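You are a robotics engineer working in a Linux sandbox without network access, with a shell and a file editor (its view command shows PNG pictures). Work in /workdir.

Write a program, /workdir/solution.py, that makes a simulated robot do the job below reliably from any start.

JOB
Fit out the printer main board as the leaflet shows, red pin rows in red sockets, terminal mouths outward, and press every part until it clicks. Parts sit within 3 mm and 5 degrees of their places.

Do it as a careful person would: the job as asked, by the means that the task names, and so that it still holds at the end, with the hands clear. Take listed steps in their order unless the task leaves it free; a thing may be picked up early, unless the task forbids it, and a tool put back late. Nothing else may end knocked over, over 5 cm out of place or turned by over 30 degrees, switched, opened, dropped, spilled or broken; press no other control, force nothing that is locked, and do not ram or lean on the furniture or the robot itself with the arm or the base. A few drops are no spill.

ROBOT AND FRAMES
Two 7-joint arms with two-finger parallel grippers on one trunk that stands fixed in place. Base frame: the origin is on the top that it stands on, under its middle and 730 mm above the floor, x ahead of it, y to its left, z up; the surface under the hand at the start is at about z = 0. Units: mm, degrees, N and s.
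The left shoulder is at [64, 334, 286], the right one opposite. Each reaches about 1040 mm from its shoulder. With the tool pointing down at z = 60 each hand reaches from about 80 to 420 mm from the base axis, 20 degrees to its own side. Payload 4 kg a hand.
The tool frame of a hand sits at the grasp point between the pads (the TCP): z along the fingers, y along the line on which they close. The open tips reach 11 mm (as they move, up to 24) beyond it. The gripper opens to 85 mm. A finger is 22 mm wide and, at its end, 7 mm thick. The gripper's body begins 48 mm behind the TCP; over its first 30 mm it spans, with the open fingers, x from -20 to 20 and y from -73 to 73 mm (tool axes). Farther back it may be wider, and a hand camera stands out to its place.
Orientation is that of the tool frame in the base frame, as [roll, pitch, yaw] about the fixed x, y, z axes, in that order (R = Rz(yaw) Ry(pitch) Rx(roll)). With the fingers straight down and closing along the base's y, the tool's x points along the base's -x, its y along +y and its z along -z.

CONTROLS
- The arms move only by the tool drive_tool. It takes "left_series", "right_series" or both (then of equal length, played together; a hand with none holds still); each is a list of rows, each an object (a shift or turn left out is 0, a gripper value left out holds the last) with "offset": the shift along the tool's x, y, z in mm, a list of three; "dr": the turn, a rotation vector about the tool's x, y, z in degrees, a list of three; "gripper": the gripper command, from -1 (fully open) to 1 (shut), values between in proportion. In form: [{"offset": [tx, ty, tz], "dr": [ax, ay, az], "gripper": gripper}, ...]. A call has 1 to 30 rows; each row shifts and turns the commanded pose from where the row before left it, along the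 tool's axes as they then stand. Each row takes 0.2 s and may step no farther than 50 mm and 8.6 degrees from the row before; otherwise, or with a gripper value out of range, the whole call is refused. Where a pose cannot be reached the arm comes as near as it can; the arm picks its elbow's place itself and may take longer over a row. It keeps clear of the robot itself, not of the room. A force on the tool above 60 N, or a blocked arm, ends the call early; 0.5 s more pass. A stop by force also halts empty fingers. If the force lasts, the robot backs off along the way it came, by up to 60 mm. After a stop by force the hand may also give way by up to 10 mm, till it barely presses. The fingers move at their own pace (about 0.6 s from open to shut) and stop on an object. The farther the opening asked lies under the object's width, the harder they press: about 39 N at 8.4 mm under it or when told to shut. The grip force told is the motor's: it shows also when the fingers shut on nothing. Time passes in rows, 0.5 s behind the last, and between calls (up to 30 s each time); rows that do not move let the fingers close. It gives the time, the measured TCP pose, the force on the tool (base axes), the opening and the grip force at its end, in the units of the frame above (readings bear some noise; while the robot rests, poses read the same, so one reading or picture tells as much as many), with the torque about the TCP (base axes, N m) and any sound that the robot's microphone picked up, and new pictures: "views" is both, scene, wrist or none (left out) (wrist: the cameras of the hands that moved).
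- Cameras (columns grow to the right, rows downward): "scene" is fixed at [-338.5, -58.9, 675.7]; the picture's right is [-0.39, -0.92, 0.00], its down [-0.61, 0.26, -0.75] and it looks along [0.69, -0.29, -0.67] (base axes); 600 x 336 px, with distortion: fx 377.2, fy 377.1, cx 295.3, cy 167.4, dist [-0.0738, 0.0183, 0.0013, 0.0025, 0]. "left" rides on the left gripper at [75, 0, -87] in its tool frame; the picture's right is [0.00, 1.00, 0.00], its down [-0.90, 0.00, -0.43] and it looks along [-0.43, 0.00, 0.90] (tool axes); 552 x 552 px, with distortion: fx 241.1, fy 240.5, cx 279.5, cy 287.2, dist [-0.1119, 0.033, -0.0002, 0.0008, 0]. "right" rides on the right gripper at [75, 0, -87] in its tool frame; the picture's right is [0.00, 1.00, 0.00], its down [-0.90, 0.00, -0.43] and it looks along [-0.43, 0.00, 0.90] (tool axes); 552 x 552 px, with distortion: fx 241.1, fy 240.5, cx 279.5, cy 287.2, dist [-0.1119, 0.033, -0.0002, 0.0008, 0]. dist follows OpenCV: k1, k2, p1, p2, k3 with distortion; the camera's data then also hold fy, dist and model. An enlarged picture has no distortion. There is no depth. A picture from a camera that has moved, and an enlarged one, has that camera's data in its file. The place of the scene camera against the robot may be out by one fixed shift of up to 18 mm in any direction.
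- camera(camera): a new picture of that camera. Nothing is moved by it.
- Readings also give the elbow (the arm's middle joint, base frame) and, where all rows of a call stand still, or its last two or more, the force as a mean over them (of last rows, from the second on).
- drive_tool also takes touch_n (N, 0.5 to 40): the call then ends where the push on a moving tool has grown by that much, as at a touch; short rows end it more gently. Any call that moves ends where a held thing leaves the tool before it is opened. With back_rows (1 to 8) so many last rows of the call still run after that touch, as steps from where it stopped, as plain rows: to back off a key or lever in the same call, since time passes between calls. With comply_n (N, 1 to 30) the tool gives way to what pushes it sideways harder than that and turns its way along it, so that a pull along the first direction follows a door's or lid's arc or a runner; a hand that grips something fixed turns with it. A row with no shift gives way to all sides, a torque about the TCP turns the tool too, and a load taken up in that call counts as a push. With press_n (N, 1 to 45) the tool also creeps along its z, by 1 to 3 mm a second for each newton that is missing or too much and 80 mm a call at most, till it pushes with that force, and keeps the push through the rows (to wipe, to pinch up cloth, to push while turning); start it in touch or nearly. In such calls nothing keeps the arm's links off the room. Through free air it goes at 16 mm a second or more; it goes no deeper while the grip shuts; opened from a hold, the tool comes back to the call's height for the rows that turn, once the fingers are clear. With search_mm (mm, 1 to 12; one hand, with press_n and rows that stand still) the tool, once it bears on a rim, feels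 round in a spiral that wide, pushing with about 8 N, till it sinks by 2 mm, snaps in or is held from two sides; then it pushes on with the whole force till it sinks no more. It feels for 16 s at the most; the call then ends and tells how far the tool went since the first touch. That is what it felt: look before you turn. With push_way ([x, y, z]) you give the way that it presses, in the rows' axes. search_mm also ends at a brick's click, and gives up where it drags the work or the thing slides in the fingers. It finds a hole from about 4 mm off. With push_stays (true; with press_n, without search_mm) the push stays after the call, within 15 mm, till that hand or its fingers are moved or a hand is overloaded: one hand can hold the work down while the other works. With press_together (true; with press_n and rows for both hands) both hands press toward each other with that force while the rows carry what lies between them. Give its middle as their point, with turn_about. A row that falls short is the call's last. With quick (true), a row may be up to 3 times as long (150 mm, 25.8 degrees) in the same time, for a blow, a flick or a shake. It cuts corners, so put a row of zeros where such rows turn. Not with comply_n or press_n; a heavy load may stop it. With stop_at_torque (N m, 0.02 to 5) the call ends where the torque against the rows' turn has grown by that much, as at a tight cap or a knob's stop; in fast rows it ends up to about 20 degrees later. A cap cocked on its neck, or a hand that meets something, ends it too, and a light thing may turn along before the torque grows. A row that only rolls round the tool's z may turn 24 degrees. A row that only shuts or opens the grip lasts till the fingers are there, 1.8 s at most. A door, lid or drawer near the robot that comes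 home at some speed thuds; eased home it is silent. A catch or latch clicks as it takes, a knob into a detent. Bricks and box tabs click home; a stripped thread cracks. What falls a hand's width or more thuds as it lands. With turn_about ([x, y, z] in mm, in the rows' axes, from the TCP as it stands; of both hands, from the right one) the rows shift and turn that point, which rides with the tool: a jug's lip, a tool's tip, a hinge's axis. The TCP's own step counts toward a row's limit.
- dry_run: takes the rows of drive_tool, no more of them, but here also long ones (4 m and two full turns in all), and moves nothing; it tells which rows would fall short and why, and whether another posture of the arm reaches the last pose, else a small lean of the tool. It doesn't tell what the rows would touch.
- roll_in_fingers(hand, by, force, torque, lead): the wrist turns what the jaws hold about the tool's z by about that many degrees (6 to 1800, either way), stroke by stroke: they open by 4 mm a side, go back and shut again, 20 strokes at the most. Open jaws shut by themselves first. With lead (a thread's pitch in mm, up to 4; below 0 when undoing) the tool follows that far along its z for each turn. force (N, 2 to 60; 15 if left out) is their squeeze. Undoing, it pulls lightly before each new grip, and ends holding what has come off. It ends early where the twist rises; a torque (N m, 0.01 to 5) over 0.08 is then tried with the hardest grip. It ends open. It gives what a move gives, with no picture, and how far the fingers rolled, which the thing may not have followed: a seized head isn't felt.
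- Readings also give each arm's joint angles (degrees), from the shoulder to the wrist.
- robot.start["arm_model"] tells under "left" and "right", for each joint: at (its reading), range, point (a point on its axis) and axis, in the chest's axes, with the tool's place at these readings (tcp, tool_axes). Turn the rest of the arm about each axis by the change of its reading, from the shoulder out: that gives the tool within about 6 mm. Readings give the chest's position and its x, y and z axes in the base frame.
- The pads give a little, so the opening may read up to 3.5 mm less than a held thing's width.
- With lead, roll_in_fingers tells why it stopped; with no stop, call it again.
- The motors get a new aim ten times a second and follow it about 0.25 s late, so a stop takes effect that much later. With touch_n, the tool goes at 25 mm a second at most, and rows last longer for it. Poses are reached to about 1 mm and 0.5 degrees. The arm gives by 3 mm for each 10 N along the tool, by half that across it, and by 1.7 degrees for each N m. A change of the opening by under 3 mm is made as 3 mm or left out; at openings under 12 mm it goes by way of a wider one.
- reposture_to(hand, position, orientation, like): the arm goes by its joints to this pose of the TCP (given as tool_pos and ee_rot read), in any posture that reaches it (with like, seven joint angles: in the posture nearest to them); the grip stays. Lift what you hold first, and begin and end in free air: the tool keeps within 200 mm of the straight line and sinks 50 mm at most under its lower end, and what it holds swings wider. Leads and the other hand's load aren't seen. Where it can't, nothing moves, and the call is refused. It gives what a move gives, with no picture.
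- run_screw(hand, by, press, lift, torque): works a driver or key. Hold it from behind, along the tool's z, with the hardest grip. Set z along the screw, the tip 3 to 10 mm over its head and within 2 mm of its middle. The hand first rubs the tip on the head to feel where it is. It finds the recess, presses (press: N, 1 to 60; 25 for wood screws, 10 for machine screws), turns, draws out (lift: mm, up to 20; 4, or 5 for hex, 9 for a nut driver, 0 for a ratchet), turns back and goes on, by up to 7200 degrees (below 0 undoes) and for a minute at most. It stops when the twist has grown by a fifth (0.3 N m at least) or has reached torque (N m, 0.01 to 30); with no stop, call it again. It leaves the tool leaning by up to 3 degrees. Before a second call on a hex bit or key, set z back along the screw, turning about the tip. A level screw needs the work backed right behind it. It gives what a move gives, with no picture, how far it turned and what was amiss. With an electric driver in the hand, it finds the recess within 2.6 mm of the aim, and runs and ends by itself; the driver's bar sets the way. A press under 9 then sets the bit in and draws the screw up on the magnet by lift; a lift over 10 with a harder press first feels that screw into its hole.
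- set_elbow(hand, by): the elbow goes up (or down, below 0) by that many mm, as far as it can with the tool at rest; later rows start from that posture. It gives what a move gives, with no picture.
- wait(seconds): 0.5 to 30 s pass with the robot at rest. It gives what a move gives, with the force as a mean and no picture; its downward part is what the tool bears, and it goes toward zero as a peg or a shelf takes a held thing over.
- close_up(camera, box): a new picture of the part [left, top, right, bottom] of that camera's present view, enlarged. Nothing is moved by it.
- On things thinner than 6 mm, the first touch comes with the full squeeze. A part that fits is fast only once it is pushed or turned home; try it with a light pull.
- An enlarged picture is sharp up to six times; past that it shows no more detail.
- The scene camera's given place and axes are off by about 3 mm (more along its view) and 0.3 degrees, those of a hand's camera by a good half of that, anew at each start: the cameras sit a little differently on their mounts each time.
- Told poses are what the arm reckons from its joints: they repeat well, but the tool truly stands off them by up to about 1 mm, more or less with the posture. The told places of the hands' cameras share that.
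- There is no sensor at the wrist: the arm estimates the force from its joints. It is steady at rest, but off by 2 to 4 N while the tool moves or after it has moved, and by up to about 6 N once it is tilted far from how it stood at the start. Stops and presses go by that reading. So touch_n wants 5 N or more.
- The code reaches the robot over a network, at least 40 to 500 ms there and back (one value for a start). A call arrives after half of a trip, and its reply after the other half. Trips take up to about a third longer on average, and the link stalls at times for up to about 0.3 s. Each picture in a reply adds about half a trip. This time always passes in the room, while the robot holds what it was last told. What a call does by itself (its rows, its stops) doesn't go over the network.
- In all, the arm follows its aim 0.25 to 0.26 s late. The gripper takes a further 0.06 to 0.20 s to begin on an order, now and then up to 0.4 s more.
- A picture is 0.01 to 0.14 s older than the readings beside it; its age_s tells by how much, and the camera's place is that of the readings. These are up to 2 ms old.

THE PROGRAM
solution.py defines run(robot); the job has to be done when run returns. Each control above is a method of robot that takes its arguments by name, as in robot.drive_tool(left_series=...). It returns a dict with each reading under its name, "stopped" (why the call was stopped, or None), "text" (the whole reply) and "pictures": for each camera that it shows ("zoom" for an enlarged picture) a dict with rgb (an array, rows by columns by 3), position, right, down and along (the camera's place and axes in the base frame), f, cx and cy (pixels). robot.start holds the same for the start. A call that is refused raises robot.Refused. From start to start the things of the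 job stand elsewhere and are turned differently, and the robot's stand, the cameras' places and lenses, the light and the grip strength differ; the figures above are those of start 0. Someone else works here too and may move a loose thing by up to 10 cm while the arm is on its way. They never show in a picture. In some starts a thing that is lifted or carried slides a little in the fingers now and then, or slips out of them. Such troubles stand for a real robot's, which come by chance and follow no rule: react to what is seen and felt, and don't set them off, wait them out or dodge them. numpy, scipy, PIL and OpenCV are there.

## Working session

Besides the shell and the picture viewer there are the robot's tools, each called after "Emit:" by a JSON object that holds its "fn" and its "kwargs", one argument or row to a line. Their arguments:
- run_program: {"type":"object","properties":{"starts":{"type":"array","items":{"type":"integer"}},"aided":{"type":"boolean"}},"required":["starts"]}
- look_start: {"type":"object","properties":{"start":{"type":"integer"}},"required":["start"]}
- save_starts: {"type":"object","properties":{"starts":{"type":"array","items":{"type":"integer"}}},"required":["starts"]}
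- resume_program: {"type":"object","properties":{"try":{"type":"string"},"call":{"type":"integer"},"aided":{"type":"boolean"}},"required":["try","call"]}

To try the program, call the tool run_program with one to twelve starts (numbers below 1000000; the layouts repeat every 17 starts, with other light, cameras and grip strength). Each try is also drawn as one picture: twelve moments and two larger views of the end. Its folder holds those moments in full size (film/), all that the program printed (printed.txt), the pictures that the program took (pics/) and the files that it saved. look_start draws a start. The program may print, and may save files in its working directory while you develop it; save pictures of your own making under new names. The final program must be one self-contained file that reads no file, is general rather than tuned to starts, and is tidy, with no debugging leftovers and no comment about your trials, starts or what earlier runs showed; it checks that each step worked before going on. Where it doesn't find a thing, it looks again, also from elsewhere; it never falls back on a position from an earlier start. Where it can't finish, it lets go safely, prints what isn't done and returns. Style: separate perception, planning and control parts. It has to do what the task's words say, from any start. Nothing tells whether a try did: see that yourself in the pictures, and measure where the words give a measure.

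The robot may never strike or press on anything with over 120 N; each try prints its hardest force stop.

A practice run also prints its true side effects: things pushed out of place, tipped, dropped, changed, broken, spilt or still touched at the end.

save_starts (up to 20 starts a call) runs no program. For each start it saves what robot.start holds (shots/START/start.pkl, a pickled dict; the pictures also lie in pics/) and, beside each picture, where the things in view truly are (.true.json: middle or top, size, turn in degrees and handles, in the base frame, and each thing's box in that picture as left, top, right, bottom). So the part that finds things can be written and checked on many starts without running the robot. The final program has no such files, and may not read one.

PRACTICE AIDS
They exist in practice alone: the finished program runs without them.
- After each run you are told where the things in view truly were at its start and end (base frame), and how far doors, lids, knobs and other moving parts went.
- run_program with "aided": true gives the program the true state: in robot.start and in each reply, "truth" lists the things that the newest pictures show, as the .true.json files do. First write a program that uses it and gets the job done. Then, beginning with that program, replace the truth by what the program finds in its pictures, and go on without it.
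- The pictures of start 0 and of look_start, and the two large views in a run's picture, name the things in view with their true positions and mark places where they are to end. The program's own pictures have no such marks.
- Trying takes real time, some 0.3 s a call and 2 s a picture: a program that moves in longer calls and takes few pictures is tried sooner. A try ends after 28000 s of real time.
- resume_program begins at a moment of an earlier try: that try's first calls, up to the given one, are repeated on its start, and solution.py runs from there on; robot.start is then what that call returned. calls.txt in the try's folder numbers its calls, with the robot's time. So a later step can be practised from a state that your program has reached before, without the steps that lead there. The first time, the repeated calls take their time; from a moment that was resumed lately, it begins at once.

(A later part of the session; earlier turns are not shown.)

```bash
cd /workdir/dev && n=$(grep -n "no free way" ../runs/025_start51/trace.txt | head -1 | cut -d: -f1); sed -n "$((n-22)),$((n+22))p" ../runs/025_start51/trace.txt | grep -v "^    {" | cut -c1-170; echo; n=$(grep -n "no way to take" ../runs/025_start64/trace.txt | head -1 | cut -d: -f1); sed -n "$((n-60)),$((n+110))p" ../runs/025_start64/trace.txt | grep "#" | grep -v "leaflet\|REFUSED" | cut -c1-170
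```

```text
214 t528.3 r1944 drive_too l 6 rows [ -0.     0.06 -40.15] g[]  -> p[216.  -20.7  73.4] F[-1.6  0.8 -1.7] gap 20.3 
215 t531.6 r1955 reposture l   -> p[ 214.1 -104.4   82.2] F[-1.3  0.8 -1.3] gap 20.3 
216 t531.6 r1956 close_up l  {'box': [231, 280, 330, 379]} -> p[ 214.1 -104.4   82.2] F[-1.3  0.8 -1.3] gap 20.3 
  # track stepper driver m 0.87 s 0.77  step [0.27, 0.3, 0.1] [0.4, -0.5, 0.0] err [ 0.34 -0.23  2.36] tilt 104/104 pre [ 0.57 -0.25  2.55] tilt 105/104
217 t532.6 r1960 drive_too l 1 rows [-0.03  0.01  0.07] g[] {'touch_n': 9.0} -> p[ 214.1 -104.3   82.3] F[-1.4  0.7 -1.2] gap 20.3 
218 t535.0 r1969 drive_too l 9 rows [ 0.36  0.   34.  ] g[] {'touch_n': 9.0} -> p[ 214.  -104.4   48.5] F[-0.9  0.8 -1.1] gap 20.3 
219 t536.8 r1977 drive_too l 14 rows [ 0.15  0.   14.  ] g[] {'touch_n': 6.0} -> p[ 214.  -104.1   45.7] F[-1.   0.6  0. ] gap 20.3 stopped in row 6 (left hand): the forc
220 t537.8 r1980 drive_too l 1 rows [0 0 0] g[0.36]  -> p[ 214.  -104.1   45.6] F[-1.1  0.5 -0.5] gap 27.3 
221 t539.4 r1983 drive_too l 5 rows [ -0.38   0.   -36.52] g[]  -> p[ 214.2 -103.7   82.3] F[-0.9 -1.1 -0.5] gap 27.3 
222 t539.4 r1985 close_up l  {'box': [235, 251, 327, 343]} -> p[ 214.2 -103.7   82.3] F[-0.9 -1.1 -0.5] gap 27.3 
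  # track stepper driver m 0.91 s 0.85  step [-0.5, -0.15, 1.36] [0.1, 0.1, -0.0] err [0.15 1.55 0.27] tilt 104/104 pre [0.23 0.1  0.14] tilt 104/104
223 t539.4 r1988 camera l   -> p[ 214.2 -103.7   82.3] F[-0.9 -1.1 -0.5] gap 27.3 
  # leaflet 0.32 ref 0.02
  # PLAN stepper driver stepper driver t104 r w13 s38 67>-38 [201   1] c13.7 [220.  82.  19.] 8s
224 t551.8 r2021 drive_too r 1 rows [0 0 0] g[0.38]  -> p[ 229.9 -670.2  340.2] F[-1.  -0.1 -0.3] gap 26.1 
225 t555.8 r2029 reposture l   -> p[240.7  86.3 283. ] F[-1.  -1.1 -0.3] gap 27.3 
226 t561.0 r2041 reposture l   -> p[179.8 -34.8 310.7] F[-1.2  1.1 -0.4] gap 27.3 
227 t564.4 r2049 reposture l   -> p[249.3 149.9 349.9] F[-1.2 -0.2 -1.4] gap 27.3 
  # SETBACK no free way for the right arm
228 t564.4 r2076 camera l   -> p[249.3 149.9 349.9] F[-1.2 -0.2 -1.4] gap 27.3 
  # leaflet 0.32 ref 0.02
  # PLAN stepper driver stepper driver t104 l w20 s75 -29>63 [240  43] c16.1 [220.  82.  19.] 1s
229 t579.1 r2099 reposture l   -> p[268.3 150.9 306.3] F[-0.5 -0.2 -0.5] gap 27.3 
230 t581.2 r2104 reposture l   -> p[245.1  87.9 258.5] F[ 1.2 -0.9 -1.2] gap 27.3 
231 t582.5 r2108 reposture l   -> p[235.   61.2 248.6] F[-0.3 -0.2  0. ] gap 27.3 
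232 t586.6 r2118 reposture l   -> p[211.4 -85.   79.4] F[-1.   0.3 -0.3] gap 27.3 
233 t586.6 r2119 close_up l  {'box': [234, 224, 326, 316]} -> p[211.4 -85.   79.4] F[-1.   0.3 -0.3] gap 27.3 
  # track stepper driver m 0.86 s 0.80  step [0.24, -0.41, -2.09] [0.0, -0.3, -0.0] err [ 0.91 -0.43  0.48] tilt 104/104 pre [0.15 1.55 0.14] tilt 104/104
234 t587.8 r2122 drive_too l 1 rows [-2.14  0.48  0.79] g[] {'touch_n': 9.0} -> p[211.8 -87.9  79.8] F[-0.6  0.2 -1.6] gap 27.3 
235 t590.4 r2129 drive_too l 10 rows [19.46 -0.01 34.95] g[] {'touch_n': 9.0} -> p[211.9 -87.6  40.1] F[-1.1  1.2 -0.5] gap 27.3 
236 t591.3 r2135 drive_too l 1 rows [0 0 0] g[1.0]  -> p[211.8 -87.7  40.1] F[-0.7  1.3 -0.1] gap 20.3 
237 t593.6 r2143 drive_too l 5 rows [-19.27   0.01 -34.59] g[]  -> p[211.2 -87.2  79. ] F[-0.2  0.6 -1.6] gap 20.3 
238 t598.3 r2158 reposture l   -> p[ 206.4 -102.7   89.3] F[-0.4  0.8 -1.4] gap 20.3 
239 t604.6 r2181 reposture l   -> p[ 203.4 -121.    76.4] F[-0.3 -0.3 -0.3] gap 20.3 
240 t604.6 r2183 close_up l  {'box': [231, 274, 330, 374]} -> p[ 203.4 -121.    76.4] F[-0.3 -0.3 -0.3] gap 20.3 
  # track stepper driver m 0.78 s 0.60  step [-0.37, -0.33, -0.23] [-0.4, -0.1, -0.2] err [-0.39  0.87 -1.06] tilt 12/12 pre [-0.21  0.41 -0.91] tilt 12/12
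241 t605.6 r2186 drive_too l 1 rows [-0.07  0.    0.  ] g[] {'touch_n': 9.0} -> p[ 203.3 -120.9   76.2] F[-0.4 -0.3 -0.3] gap 20.3 
242 t608.0 r2193 drive_too l 9 rows [-30.29   0.    15.44] g[] {'touch_n': 9.0} -> p[ 202.8 -121.2   42.3] F[-0.3  0.8  0.2] gap 20.3 

  # track radio module m 0.80 s 0.53  step [0.23, -0.07, 0.04] [-0.0, -0.3, -0.1] err [ 0.27 -0.32 -0.11] tilt 0/1 pre [ 0.12 -0.19 -0.15] tilt 0/1
  # track radio module m 0.88 s 0.59  step [-0.3, -0.04, 0.17] [-0.1, -0.3, 0.4] err [ 0.6  -0.65 -0.25] tilt 0/0 pre [ 0.92 -0.74 -0.42] tilt 0/0
  # PLAN radio module radio module t0 r w34 s23 22>23 board c6.9 [221.  86.  19.] 1s
  # track radio module m 0.90 s 0.73  step [-0.02, -0.12, 0.15] [-0.4, 0.9, -0.1] err [ 0.64 -0.74 -0.28] tilt 1/0 pre [ 0.6  -0.65 -0.42] tilt 0/0
  # track main board m 0.77 s 0.55  step [0.16, -0.76, -0.07] [0.2, -0.2, 0.0] err [-0.21 -0.77  0.57] tilt 7/7 pre [ 0.27 -0.1   0.74] tilt 7/7
  # track radio module m 0.67 s 0.63  step [0.19, -0.1, 0.09] [0.0, -0.1, -0.0] err [ 0.13 -1.03 -0.5 ] tilt 6/7 pre [ 0.06 -0.82 -0.57] tilt 6/7
  # track main board m 0.84 s 0.57  step [0.32, 0.23, -0.01] [-0.0, -0.3, 0.1] err [ 0.07 -0.7   0.59] tilt 7/7 pre [-0.21 -0.77  0.57] tilt 7/7
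  # track radio module m 0.89 s 0.71  step [-0.18, 0.19, 1.13] [0.8, 1.1, 0.0] err [ 0.25 -0.98  1.55] tilt 7/7 pre [ 0.32 -1.    0.42] tilt 7/7
  # rel [-0.18, 0.19, 1.13] [0.8, 1.1, 0.0] aside 0.27
  # SEAT radio module True
  # PLAN red fuse None None None 4s
  # PLAN red fuse None None None 4s
  # PLAN red fuse None None None 3s
  # SETBACK there is no way to take the red fuse
  # rec red fuse 2 [393. -43.  16.] m 0.97 s 0.81 True err [-0.25 -0.49  0.52] tilt 88/87
  # PLAN red fuse red fuse t87 l w19 s82 4>-2 [389 -39] c26.3 [395. -41.  14.] 1s
  # track red fuse m 0.99 s 0.85  step [0.05, -0.03, -0.05] [-0.4, 0.1, -0.2] err [-0.19 -0.43  0.14] tilt 87/87 pre [-0.25 -0.49  0.17] tilt 87/87
  # track red fuse m 0.80 s 0.58  step [-0.09, 0.28, 0.09] [0.9, -0.5, 0.4] err [ 0.    0.63 -0.55] tilt 80/81 pre [ 0.21  0.59 -0.43] tilt 81/81
  # track red fuse m 0.99 s 0.89  step [-0.07, -0.11, 0.34] [-0.9, 0.1, 0.2] err [0.37 0.11 0.15] tilt 88/87 pre [ 0.54 -0.19  0.17] tilt 87/87
  # PLAN red fuse red fuse t87 l w19 s38 49>-31 board c15.6 [379. -35.  14.] 0s
  # track red fuse m 0.99 s 0.85  step [-0.42, -0.08, 0.03] [-0.5, 0.1, -0.2] err [-0.02 -0.01  0.18] tilt 87/87 pre [0.37 0.11 0.17] tilt 87/87
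  # track main board m 0.79 s 0.54  step [-0.21, 0.82, 0.07] [-0.2, 0.6, -0.1] err [ 0.73 -0.06  0.76] tilt 6/7 pre [ 0.07 -0.7   0.59] tilt 7/7
  # track red fuse m 0.89 s 0.77  step [-0.0, 0.16, -0.12] [0.6, -0.5, 0.0] err [0.66 0.15 0.51] tilt 6/6 pre [0.63 0.25 0.63] tilt 7/6
  # track main board m 0.69 s 0.43  step [0.56, 0.19, -0.16] [0.1, -0.0, -0.2] err [ 1.27 -0.29  0.62] tilt 7/7 pre [ 0.73 -0.06  0.76] tilt 6/7
  # track red fuse m 0.83 s 0.66  step [-0.42, 0.08, 0.01] [0.7, 0.1, -0.1] err [ 0.89 -0.02 -0.15] tilt 6/6 pre [ 0.55  0.23 -0.17] tilt 7/6
  # rel [-0.42, 0.08, 0.01] [0.7, 0.1, -0.1] aside 0.43
  # SEAT red fuse True
  # PLAN yellow fuse yellow fuse t87 l w19 s82 -4>2 [372  49] c25.9 [399.  54.  14.] 2s
  # track yellow fuse m 0.99 s 0.85  step [0.05, 0.02, -0.24] [0.9, -0.3, -0.2] err [0.39 0.64 0.28] tilt 86/87 pre [0.24 0.44 0.17] tilt 87/87
  # track yellow fuse m 0.89 s 0.82  step [-0.09, -0.18, -0.36] [-0.8, 0.8, 0.1] err [-0.23  0.   -0.51] tilt 81/82 pre [-0.07 -0.32 -0.5 ] tilt 81/82
```

```bash
cd /workdir && cat src/45_motion.py
```

```text
# ======================================================================
# Planning: collision-free postures and paths
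# ======================================================================

TWISTS = np.radians(np.arange(-160, 161, 10.0))
TRAVEL_MARGIN = 8.0
# ways to try: their height, into how many pieces they are cut, and how many detours may be tried
LOW_WAYS = (0, 1, 0), (90, 4, 0), (120, 4, 0), (120, 8, 40), (180, 6, 60)
ALL_WAYS = LOW_WAYS + ((340, 4, 100), (500, 2, 150))


def joint_travel(qa, qb):
    """A cost for going from one posture to another."""
    change = np.abs(qa - qb)
    return change.max(axis=-1) / 3 + change[..., :6].sum(axis=-1) / 5


class Reach:
    """Which postures of one arm are free, and paths between them."""

    def __init__(self, kinematics):
        self.kin = kinematics
        x, y, z = kinematics.shoulder
        self.base = Boxes.column(x, y, 53, 0, z + 50) + Boxes.column(x, y, 66, z - 110, z + 20)
        self.random = np.random.default_rng(0)

    def links(self, q):
        """Balls along the upper arm and the forearm, their radii, and the tool poses."""
        elbow, wrist, T = self.kin.forward(q)
        up, fore = np.array([0.2, 0.4, 0.6, 0.8, 1.0]), np.array([0.25, 0.5, 0.75, 1.0])
        shoulder = self.kin.shoulder
        balls = np.concatenate([shoulder + up[:, None] * (elbow - shoulder)[:, None],
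                                elbow[:, None] + fore[:, None] * (wrist - elbow)[:, None]], axis=1)
        return balls, np.array([62, 58, 58, 62, 72, 60, 52, 50, 60.0]), T

    def limbs(self, q):
        """Boxes around the arm without its hand, at one posture."""
        (elbow,), (wrist,), _ = self.kin.forward(q)
        return sum((Boxes.column(0, 0, radius, 20 - radius, np.linalg.norm(b - a) + 70).at(frame(aligning(Z, b - a), a))
                    for a, b, radius in ((self.kin.shoulder, elbow, 52), (elbow, wrist, 75))), self.base)

    def body(self, q):
        """The whole arm at one posture, as an obstacle for the other one."""
        return self.limbs(q) + hand_boxes(FULL_OPENING).at(self.kin.forward(q)[2]).grown(20)

    def slack(self, q, obstacles):
        """How much more room than they need the links have from the obstacles, and the hand from its own arm."""
        balls, radii, T = self.links(q)
        room = obstacles.distances(balls).min(axis=1).reshape(len(q), -1) - radii
        own = self.base.distances(balls[:, 6:]).min(axis=1).reshape(len(q), -1) - radii[6:]
        hand = HAND_BALLS[:, :3] @ T[:, :3, :3].transpose(0, 2, 1) + T[:, None, :3, 3]
        fold = (np.linalg.norm(hand[:, :, None] - balls[:, None, :4], axis=3)
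                - HAND_BALLS[:, 3, None] - radii[:4]).min(axis=(1, 2))
        return np.minimum(np.minimum(room.min(axis=1), own.min(axis=1)) - TRAVEL_MARGIN, fold - 5)

    def strain(self, q):
        """How awkward postures are: near a stop or a stretched wrist, or with the elbow swung out."""
        elbow, wrist, _ = self.kin.forward(q)
        line = unit(wrist - self.kin.shoulder)
        out = elbow - self.kin.shoulder
        out = unit(out - line * np.sum(out * line, axis=1, keepdims=True))
        up = unit(Z - line * line[:, 2:])
        swing = np.degrees(np.arccos(np.clip(np.sum(out * up, axis=1), -1, 1)))
        d = np.degrees(np.abs(q))
        return ((swing / 35) ** 2 + (np.maximum(25 - self.kin.margin(q), 0) / 14) ** 2
                + (np.maximum(25 - d[:, 5], 0) / 9) ** 2 + (np.maximum(30 - d[:, 3], 0) / 10) ** 2
                + (np.maximum(d[:, 2] - 90, 0) / 70) ** 2)

    def solutions(self, T, twists):
        """For each of a stack of tool poses, some postures and their strains, which are endless if they are of no use."""
        q = self.kin.backward(T, twists)
        usable = (self.kin.margin(q) > 4) & (np.abs(q[..., 5]) > np.radians(10)) & (q[..., 3] > np.radians(16))
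        strains = np.full(usable.shape, np.inf)
        strains[usable] = self.strain(q[usable])
        return q, np.where(strains < 7, strains, np.inf)

    def least_strains(self, T):
        """Roughly, the least strain with which each of a stack of tool poses is reached."""
        return self.solutions(T, TWISTS[4:-4:3])[1].min(axis=1)

    def postures(self, T, obstacles, near=None):
        """Free postures for a tool pose and their costs, the best first."""
        q, cost = self.solutions(T, TWISTS)
        q, cost = q[np.isfinite(cost)], cost[np.isfinite(cost)]
        if len(q):
            free = self.slack(q, obstacles) > 0
            q, cost = q[free], cost[free]
        if near is not None:
            cost = cost + joint_travel(q, near)
        order = np.argsort(cost)
        return q[order], cost[order]

    def follow(self, q, T):
        """The posture that a short straight move from q to the pose T ends in, or None."""
        found = self.kin.backward(T, q[2] + np.radians([0, -4, 4, -8, 8]))[0]
        found = found[(self.kin.margin(found) > 3) & (found[:, 3] > np.radians(10))]
        if not len(found):
            return None
        best = found[np.argmin(np.abs(found - q).sum(axis=1))]
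        return best if np.abs(best - q).max() < np.radians(45) else None

    def swing_clear(self, qa, qb, obstacles, hand, ceiling):
        """Whether the arm may go from one posture to another straight by its joints, its tool under a ceiling."""
        count = int(np.degrees(np.abs(qb - qa).max()) / 2) + 2
        q = qa + np.linspace(0, 1, count)[1:, None] * (qb - qa)
        T = self.kin.forward(np.vstack([qa, q]))[2]
        p = T[:, :3, 3]
        chord = unit(p[-1] - p[0])
        along = np.clip((p - p[0]) @ chord, 0, np.linalg.norm(p[-1] - p[0]))
        if (np.linalg.norm(p - p[0] - along[:, None] * chord, axis=1).max() > 120 or p[:, 2].max() > ceiling
                or p[:, 2].min() < min(p[0, 2], p[-1, 2]) - 25 or T[:, 2, 2].max() > 0.1):
            return False
        solid = obstacles + self.base
        first = hand.at(T[0]).clearances(solid, TRAVEL_MARGIN + 1).min()
        needed = np.minimum(TRAVEL_MARGIN, first - 0.5 + np.linalg.norm(p[1:] - p[0], axis=1) * 0.1)
        least_slack = min(0, self.slack(qa[None], obstacles)[0] - 0.5)
        for some in (slice(None, None, 4), slice(None)):
            room = hand.at(T[1:][some]).clearances(solid, TRAVEL_MARGIN + 1).reshape(-1, len(hand)).min(axis=1)
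            if (room < needed[some]).any() or self.slack(q[some], obstacles).min() < least_slack:
                return False
        return True

    def carried(self, q, place):
        """The posture q with its tool brought to a place by the shoulder and the elbow alone."""
        steps = np.eye(7)[[0, 1, 3]] * 0.01
        for _ in range(6):
            p = self.kin.forward(np.vstack([q, q + steps]))[2][:, :3, 3]
            q = q + np.clip(np.linalg.lstsq((p[1:] - p[0]).T, place - p[0], rcond=0.02)[0], -30, 30) @ steps
            q = np.clip(q, self.kin.limits[:, 0] + 0.08, self.kin.limits[:, 1] - 0.08)
        return q

    def via(self, qa, qb, share, height, obstacles, stray=0.0):
        """A free posture a share of the way from qa to qb, with the tool at a height on the straight line, or None.

        It may stray from that at random.
        """
        q = qa + share * (qb - qa) + self.random.normal(0, 0.5 * stray, 7)
        Ta, Tb, T = self.kin.forward(np.array([qa, qb, q]))[2]
        line = Ta + share * (Tb - Ta)
        place = (*(line[:2, 3] + self.random.normal(0, 120 * stray, 2)), max(line[2, 3], height))
        axis = line[:3, 2] - self.random.uniform(0, 2 * stray) * Z
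        found = np.vstack([self.carried(q, place), self.postures(frame(aligning(T[:3, 2], axis) @ T[:3, :3], place), obstacles)[0]])
        slack = self.slack(found, obstacles)
        costs = joint_travel(found, q) + np.maximum(15 - slack, 0) / 25 + 0.25 * (np.arange(len(found)) == 0)
        costs[(slack < 0) | (np.abs(found[:, 5]) < np.radians(7))] = np.inf
        return found[costs.argmin()] if np.isfinite(costs.min()) else None

    def path(self, qa, qb, obstacles, hand, ways=ALL_WAYS):
        """Postures to pass on the way from qa to qb, as low as may be; None if there is no way."""
        def clear(a, b):
            return self.swing_clear(a, b, obstacles, hand, top + 50)

        ends = self.kin.forward(np.array([qa, qb]))[2][:, 2, 3]
        for height, pieces, tries in ways:
            top = max(height, *ends)
            vias = [self.via(qa, qb, share, height, obstacles) for share in np.linspace(0, 1, pieces + 1) if height]
            way = [qa, *(q for q in vias if q is not None), qb]
            if not all(map(clear, way, way[1:])):
                strays = (self.via(qa, qb, self.random.uniform(), self.random.uniform(max(height - 200, 90), top + 20),
                                   obstacles, self.random.uniform(0.1, 1)) for _ in range(tries))
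                way = tries and way_through(qa, qb, itertools.chain(vias, strays), clear)
            if way:
                return shortened(way, clear)
        return None


def way_through(qa, qb, postures, clear):
    """Grow a tree of clear moves from each end toward one posture after another, until the two meet."""
    trees = [[[qa]], [[qb]]]
    for goal in (q for q in postures if q is not None):
        arrived = []
        for tree, free in zip(trees, (clear, lambda a, b: clear(b, a))):
            nearest = sorted(tree, key=lambda branch: np.linalg.norm(branch[-1] - goal))[:3]
            branch = next((branch for branch in nearest if free(branch[-1], goal)), None)
            if branch:
                tree.append(branch + [goal])
                arrived.append(tree[-1])
        if len(arrived) == 2:
            return arrived[0] + arrived[1][-2::-1]
    return None


def shortened(way, clear):
    """A way without its first posture, and without those that can be passed by."""
    kept, i = [], 0
    while i < len(way) - 1:
        i = next((j for j in range(len(way) - 1, i + 1, -1) if clear(way[i], way[j])), i + 1)
        kept.append(way[i])
    return kept
```

```bash
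cd /workdir && for d in runs/02[45]_start*; do echo -n "${d:5} "; grep -h "# leaflet\|LEAFLET" $d/trace.txt | awk '{print $3,$5}' | sort -n | awk '{a[NR]=$1;r=$2} END{print a[1],a[int(NR/2)],a[NR],"ref",r}'; done; sed -n '/^def find_leaflet/,$p' src/27_find.py
```

```text
024_start1    ref 
024_start23 0.31 0.99 0.99 ref 0.84
024_start25 0.20 0.98 0.99 ref 0.63
024_start26 MOVED 0.97 0.99 ref 0.72
024_start27 0.89 0.99 1.00 ref 1.00
024_start28 0.14 0.98 0.98 ref 0.53
024_start29 0.99 0.99 1.00 ref 1.00
024_start32 0.00 0.79 0.99 ref 0.48
024_start45 0.71 0.99 0.99 ref 0.94
024_start47 0.90 0.99 0.99 ref 0.76
024_start49 0.42 0.99 1.00 ref 0.98
024_start50 0.00 0.96 0.99 ref 0.67
025_start51 0.00 0.32 0.32 ref 0.02
025_start52 0.80 0.99 0.99 ref 1.00
025_start53 0.88 0.99 0.99 ref 0.92
025_start54 0.92 0.99 0.99 ref 0.95
025_start55 0.00 0.98 0.99 ref 0.72
025_start56 0.92 0.99 0.99 ref 0.70
025_start58 0.43 0.99 1.00 ref 0.99
025_start60 0.48 0.98 0.99 ref 0.96
025_start62 0.97 0.99 0.99 ref 1.00
025_start64 0.07 0.98 0.99 ref 0.60
025_start66 0.38 0.96 1.00 ref 1.00
025_start67 0.02 0.97 0.99 ref 0.63
def find_leaflet(views):
    """The middle of the leaflet's foot as a pose, and how well two views agree on it.

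    They agree on the sheet's sloping plane, and its two lowest drawings lie evenly about its middle.
    """
    def agreement(pictures, T, xs, step):
        points = apply(T, on_leaflet(xs, step))
        return np.prod([np.multiply(*view.sample(picture, points)) for view, picture in zip(views, pictures)], axis=0)

    best = (150.0, 0.0)
    for blur, step, shifts, degrees in ((4, 12, np.arange(-130, 151, 6), np.arange(-36, 37, 2)),
                                        (1.5, 6, np.arange(-8, 8.1, 1), np.arange(-2, 2.1, 0.25))):
        pictures, xs = [details(view, blur) for view in views], np.arange(-260, 261, step)
        best = max(itertools.product(best[0] + shifts, best[1] + degrees),
                   key=lambda at: agreement(pictures, BENCH @ frame(turn(Z, at[1]), (380, at[0], 0)), xs, step).sum())
    T, xs = BENCH @ frame(turn(Z, best[1]), (380, best[0], 0)), np.arange(-450, 451, 2)
    foot_row = agreement(pictures, T, xs, 2)[:, :36].mean(axis=1)
    drawings = np.exp(-((np.abs(xs) - LEAFLET_SIZE[0] / 4) / 50) ** 4)
    fits = np.convolve(foot_row, drawings / drawings.sum(), "same")
    return T @ shift(xs[fits.argmax()]), fits.max()


def along_foot(T, views):
    """The leaflet's pose T, moved onto the line where its white margin meets the bench."""
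    whiteness = [np.where(view.covered(view.arms.grown(3)), np.nan, view.smooth.min(axis=2)) for view in views]
    line = np.linspace(-0.48, 0.48, 100)[:, None] * LEAFLET_SIZE[0] * X + Z

    def contrast(pose):
        steps = []
        for view, picture in zip(views, whiteness):
            (before, behind), shown = view.sample(picture, apply(pose, line + [[-1.5 * Y], [1.5 * Y]]))
            steps.append((behind - before)[shown.all(axis=0)])
        return np.nansum(np.clip(np.concatenate(steps), 0, 0.3))

    return max((T @ frame(turn(Z, degrees), back * Y) for degrees in np.arange(-6, 6.1, 0.3) for back in range(-8, 17)), key=contrast)


def leaflet_boxes(T):
    width, height = LEAFLET_SIZE
    sheet = Boxes.spanning([(-width / 2 - 8, width / 2 + 8, -2.5, 40, -2, height + 5)])
    return (sheet.at(frame(turn(X, -LEAFLET_LEAN))) + Boxes.spanning([(-width / 2 - 12, width / 2 + 12, 130, 200, 0, 220)])).at(T)


class LeafletWatch:
    """Follows the leaflet in a fixed camera's views, by the pattern that it showed in the first of them."""

    def __init__(self, T, view):
        self.pose, self.sheet = T, on_leaflet(np.linspace(-0.48, 0.48, 40) * LEAFLET_SIZE[0], 10).reshape(-1, 3)
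        self.patterns = {blur: np.multiply(*view.sample(details(view, blur), apply(T, self.sheet))) for blur in (1, 2.5)}

    def best(self, view, blur, T, reach, degrees):
        """The pose, within a reach and a turn from T, at which a view agrees best with the pattern, and how well."""
        picture, pattern, found = details(view, blur), self.patterns[blur], []
        steps = np.unique(np.linspace(-reach, reach, 25))
        shifts = np.array([(x, y, 0) for x in steps for y in steps])
        for spin in np.unique(np.linspace(-degrees, degrees, 9)):
            turned = T @ frame(turn(Z, spin))
            seen = np.multiply(*view.sample(picture, apply(turned, self.sheet) + shifts[:, None]))
            scores = seen @ pattern / np.sqrt(((seen != 0) @ pattern ** 2) * (seen ** 2 @ (pattern != 0)) + 50 ** 2)
            found.append((moved(turned, shifts[scores.argmax()]), scores.max()))
        return max(found, key=lambda option: option[1])

    def has_moved(self, view):
        """Whether a view shows the leaflet in another place, which is then noted."""
        T, before = self.best(view, 1, self.pose, 0, 0)
        if before > 0.6:
            return False
        for blur, reach, degrees in ((2.5, 120, 24), (1, 12, 4), (1, 3, 1)):
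            T, agreement = self.best(view, blur, T, reach, degrees)
        if agreement < max(0.6, before + 0.2):
            return False
        self.pose = T
        return True


class Lead:
    """A patch of colour that no known thing accounts for."""

    def __init__(self, colour, place, area, purity):
        self.colour, self.place, self.area = colour, place, area
        self.strength = area * purity


LEAST_AREA = {NAVY: 25, RED: 14, YELLOW: 40, LIME: 50, ORANGE: 50, BLACK: 450}


def find_leads(view, known, colour):
    """The patches of a colour in a view that lie on the bench and outside the known boxes."""
    like, chroma, leads = likeness(view.smooth, colour), np.ptp(view.smooth, axis=2), []
    if colour == NAVY:
        like = np.maximum(like, likeness(view.smooth, BLUE))
    mask = ((like > 0.6) & ~view.covered(view.arms + known)).astype(np.uint8)
    if colour in (BLACK, LIME):
        mask = cv2.morphologyEx(mask, cv2.MORPH_OPEN, np.ones((5, 5)))
    count, labels, sizes, centres = cv2.connectedComponentsWithStats(mask)
    purity = np.maximum(0.12 - chroma, 0) if colour == BLACK else chroma
    purities = np.bincount(labels.ravel(), purity.ravel() ** 2, count) / np.maximum(sizes[:, cv2.CC_STAT_AREA], 1)
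    for pixels, centre, purity in zip(sizes[1:, cv2.CC_STAT_AREA], centres[1:], purities[1:]):
        place = view.on_level(centre, 16)
        area = pixels / view.scale(place) ** 2
        u, v, _ = apply(inverse(BENCH), place)
        if area > LEAST_AREA[colour] and -150 < u < 780 and -330 < v < WALL_CLEAR_TO:
            leads.append(Lead(colour, place, area, purity))
    return leads


def densest_place(red):
    """The middle of the densest group of red patches, which the main board's sockets make."""
    if not red:
        return None
    places, areas = np.array([lead.place for lead in red]), np.array([lead.area for lead in red])
    near = np.linalg.norm(places[:, None] - places, axis=2) < 65
    group = near[np.argmax(near @ areas)]
    return np.average(places[group], axis=0, weights=areas[group])
```

```bash
cd /workdir; ls; wc -l src/*.py; cat solution.py; cat dev/go.py; cat dev/ed.py; cat dev/build.py
```

```text
dev
pics
runs
shots
solution.py
src
start0
v
    95 src/00_head.py
    88 src/05_boxes.py
    78 src/07_shape.py
    67 src/10_robot.py
   140 src/12_parts.py
   110 src/20_view.py
   306 src/25_fit.py
   321 src/27_find.py
   129 src/30_world.py
    70 src/40_kin.py
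   189 src/45_motion.py
    61 src/47_sight.py
   184 src/50_grips.py
   349 src/55_plan.py
   177 src/60_arm.py
    86 src/65_crew.py
   167 src/70_scout.py
   320 src/80_handler.py
    91 src/90_job.py
  3028 total
import sys; sys.path.insert(0,'/workdir/dev')
from go import go
def run(robot): go(robot, go_on=False, limit=9000)
"""dev runner: the real program with logging"""
import sys; sys.path.insert(0,'/workdir/dev')
from log import *
from t_plan import desc
import copy,traceback
def which(robot):
    for n in range(17):
        s=pickle.load(open(f'/workdir/shots/{n}/start.pkl','rb'))
        if np.allclose(s['left_tool_pos'],robot.start['left_tool_pos'],atol=0.3) and np.allclose(s['right_tool_pos'],robot.start['right_tool_pos'],atol=0.3): return n
def slim(v):
    v=copy.copy(v); v.__dict__.pop('smooth',None); v.rgb=cv2.imencode('.jpg',v.rgb,[1,97])[1]; return v
def go(robot,plans={},go_on=True,limit=5400,fake={}):
    f=Fitter(robot); s=which(robot); c=f.crew; steps=STEPS
    if s in plans:
        w,c=restore(robot,s); f.world,f.crew=w,c; f.scout=Scout(c); f.handler=Handler(c,f.scout); steps=[STEPS[i] for i in plans[s]]
        f.survey=lambda:[c.rise(a) for a in c.arms.values()]
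    if s in fake:
        b=w.the(BOARD); b.pose=moved(b.pose@frame(turn(Z,fake[s][2])),(*fake[s][:2],0))
    tr=Trace(c); tr.limit=limit; tap=Tap(c.link); keep=open('keep.pkl','wb')
    def dump(*x): pickle.dump((tr.n,)+x,keep); keep.flush()
    track0,rec0,mis0,next0,fill0,init0=lib.track,lib.recognise,lib.misplacement,Planner.next_transfer,f.fill,Setback.__init__
    def track(kind,T,view,axes,sway,others,steps=None):
        r=track0(kind,T,view,axes,sway,others,steps); dump('track',kind.name,T,slim(view),axes,sway,others,r.pose,r.match,r.support)
        tr.say('track',kind.name,'m %.2f s %.2f'%(r.match,r.support),'' if r.as_expected else 'FAIL','step',pose6(inverse(T)@r.pose),tap.err(kind,r.pose)+' pre '+tap.err(kind,T)[4:]); return r
    def rec(kind,views,place,others=Boxes()):
        r=rec0(kind,views,place,others); dump('rec',kind.name,place,[slim(v) for v in views],others,r.pose,r.match,r.support)
        tr.say('rec',kind.name,len(views),bench(place),'m %.2f s %.2f'%(r.match,r.support),r.clear,tap.err(kind,r.pose)); return r
    def mis(kind,T):
        r=mis0(kind,T)
        if r[0]<15 and abs(r[1])<30: tr.say('rel',pose6(T),'aside %.2f'%r[0])
        return r
    def nxt(p):
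        t0=time.process_time(); t=next0(p); tr.say('PLAN',p.seat.kind.name,t and t.part.kind.name,t and desc(t),t and bench(t.part.middle),'%.0fs'%(time.process_time()-t0))
        dump('plan',STEPS.index(p.seat),[(x.kind.name,x.pose,x.seat and STEPS.index(x.seat)) for x in f.world.things],f.world.leaflet); return t
    hm0=LeafletWatch.has_moved
    def hm(W,v):
        T=W.pose; b=W.best(v,1,T,0,0)[1]; r=hm0(W,v); tr.say('LEAFLET MOVED' if r else 'leaflet','%.2f ref %.2f'%(b,np.mean(W.patterns[1]!=0)),*((bench(T[:3,3]),bench(W.pose[:3,3]),angle_between(T,W.pose)) if r else ())); return r
    LeafletWatch.has_moved=hm
    fs0=lib.find_shifted
    def fs(*a):
        r=fs0(*a); tr.say('SHIFTED m %.2f s %.2f'%(r.match,r.support),tap.err(BOARD,r.pose),'pre',tap.err(BOARD,a[1])); return r
    lib.find_shifted=fs
    def init(e,m,*a): init0(e,m,*a); tr.say('SETBACK',m)
    lib.track,lib.recognise,lib.misplacement,Planner.next_transfer,Setback.__init__=track,rec,mis,nxt,init
    try:
        if f.survey():
            for seat in steps:
                if seat.carrier is BRIDGE and not f.is_filled(STEPS[-2]): break
                f.fill(seat); tr.say('SEAT',seat.kind.name,f.is_filled(seat))
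                if not f.is_filled(seat) and not go_on: break
    except Exception: tr.say(traceback.format_exc()); print(traceback.format_exc()[-600:])
    finally: f.finish()
    print('layout',s,'calls',tr.n,'t %.0f cpu %.0f real %.0f'%(c.link.readings['t'],time.process_time(),time.time()-tr.t0))
def path(f): return '/workdir/src/'+f+('' if f.endswith('.py') else '.py')
def sub(f,a,b):
    f=path(f); s=open(f).read(); assert s.count(a)==1,(f,a[:60],s.count(a)); open(f,'w').write(s.replace(a,b))
def cut(f,a,b,new):
    """replace from a (incl) up to b (excl; None = end)"""
    f=path(f); s=open(f).read(); assert s.count(a)==1,(f,a[:60],s.count(a)); i=s.index(a); j=len(s) if b is None else s.index(b,i+1)
    open(f,'w').write(s[:i]+new+s[j:])
import glob,sys
src=''.join(open(f).read() for f in sorted(glob.glob('/workdir/src/*.py')))
open('/workdir/dev/lib.py','w').write(src)
if len(sys.argv)>1: open('/workdir/solution.py','w').write(src)
```

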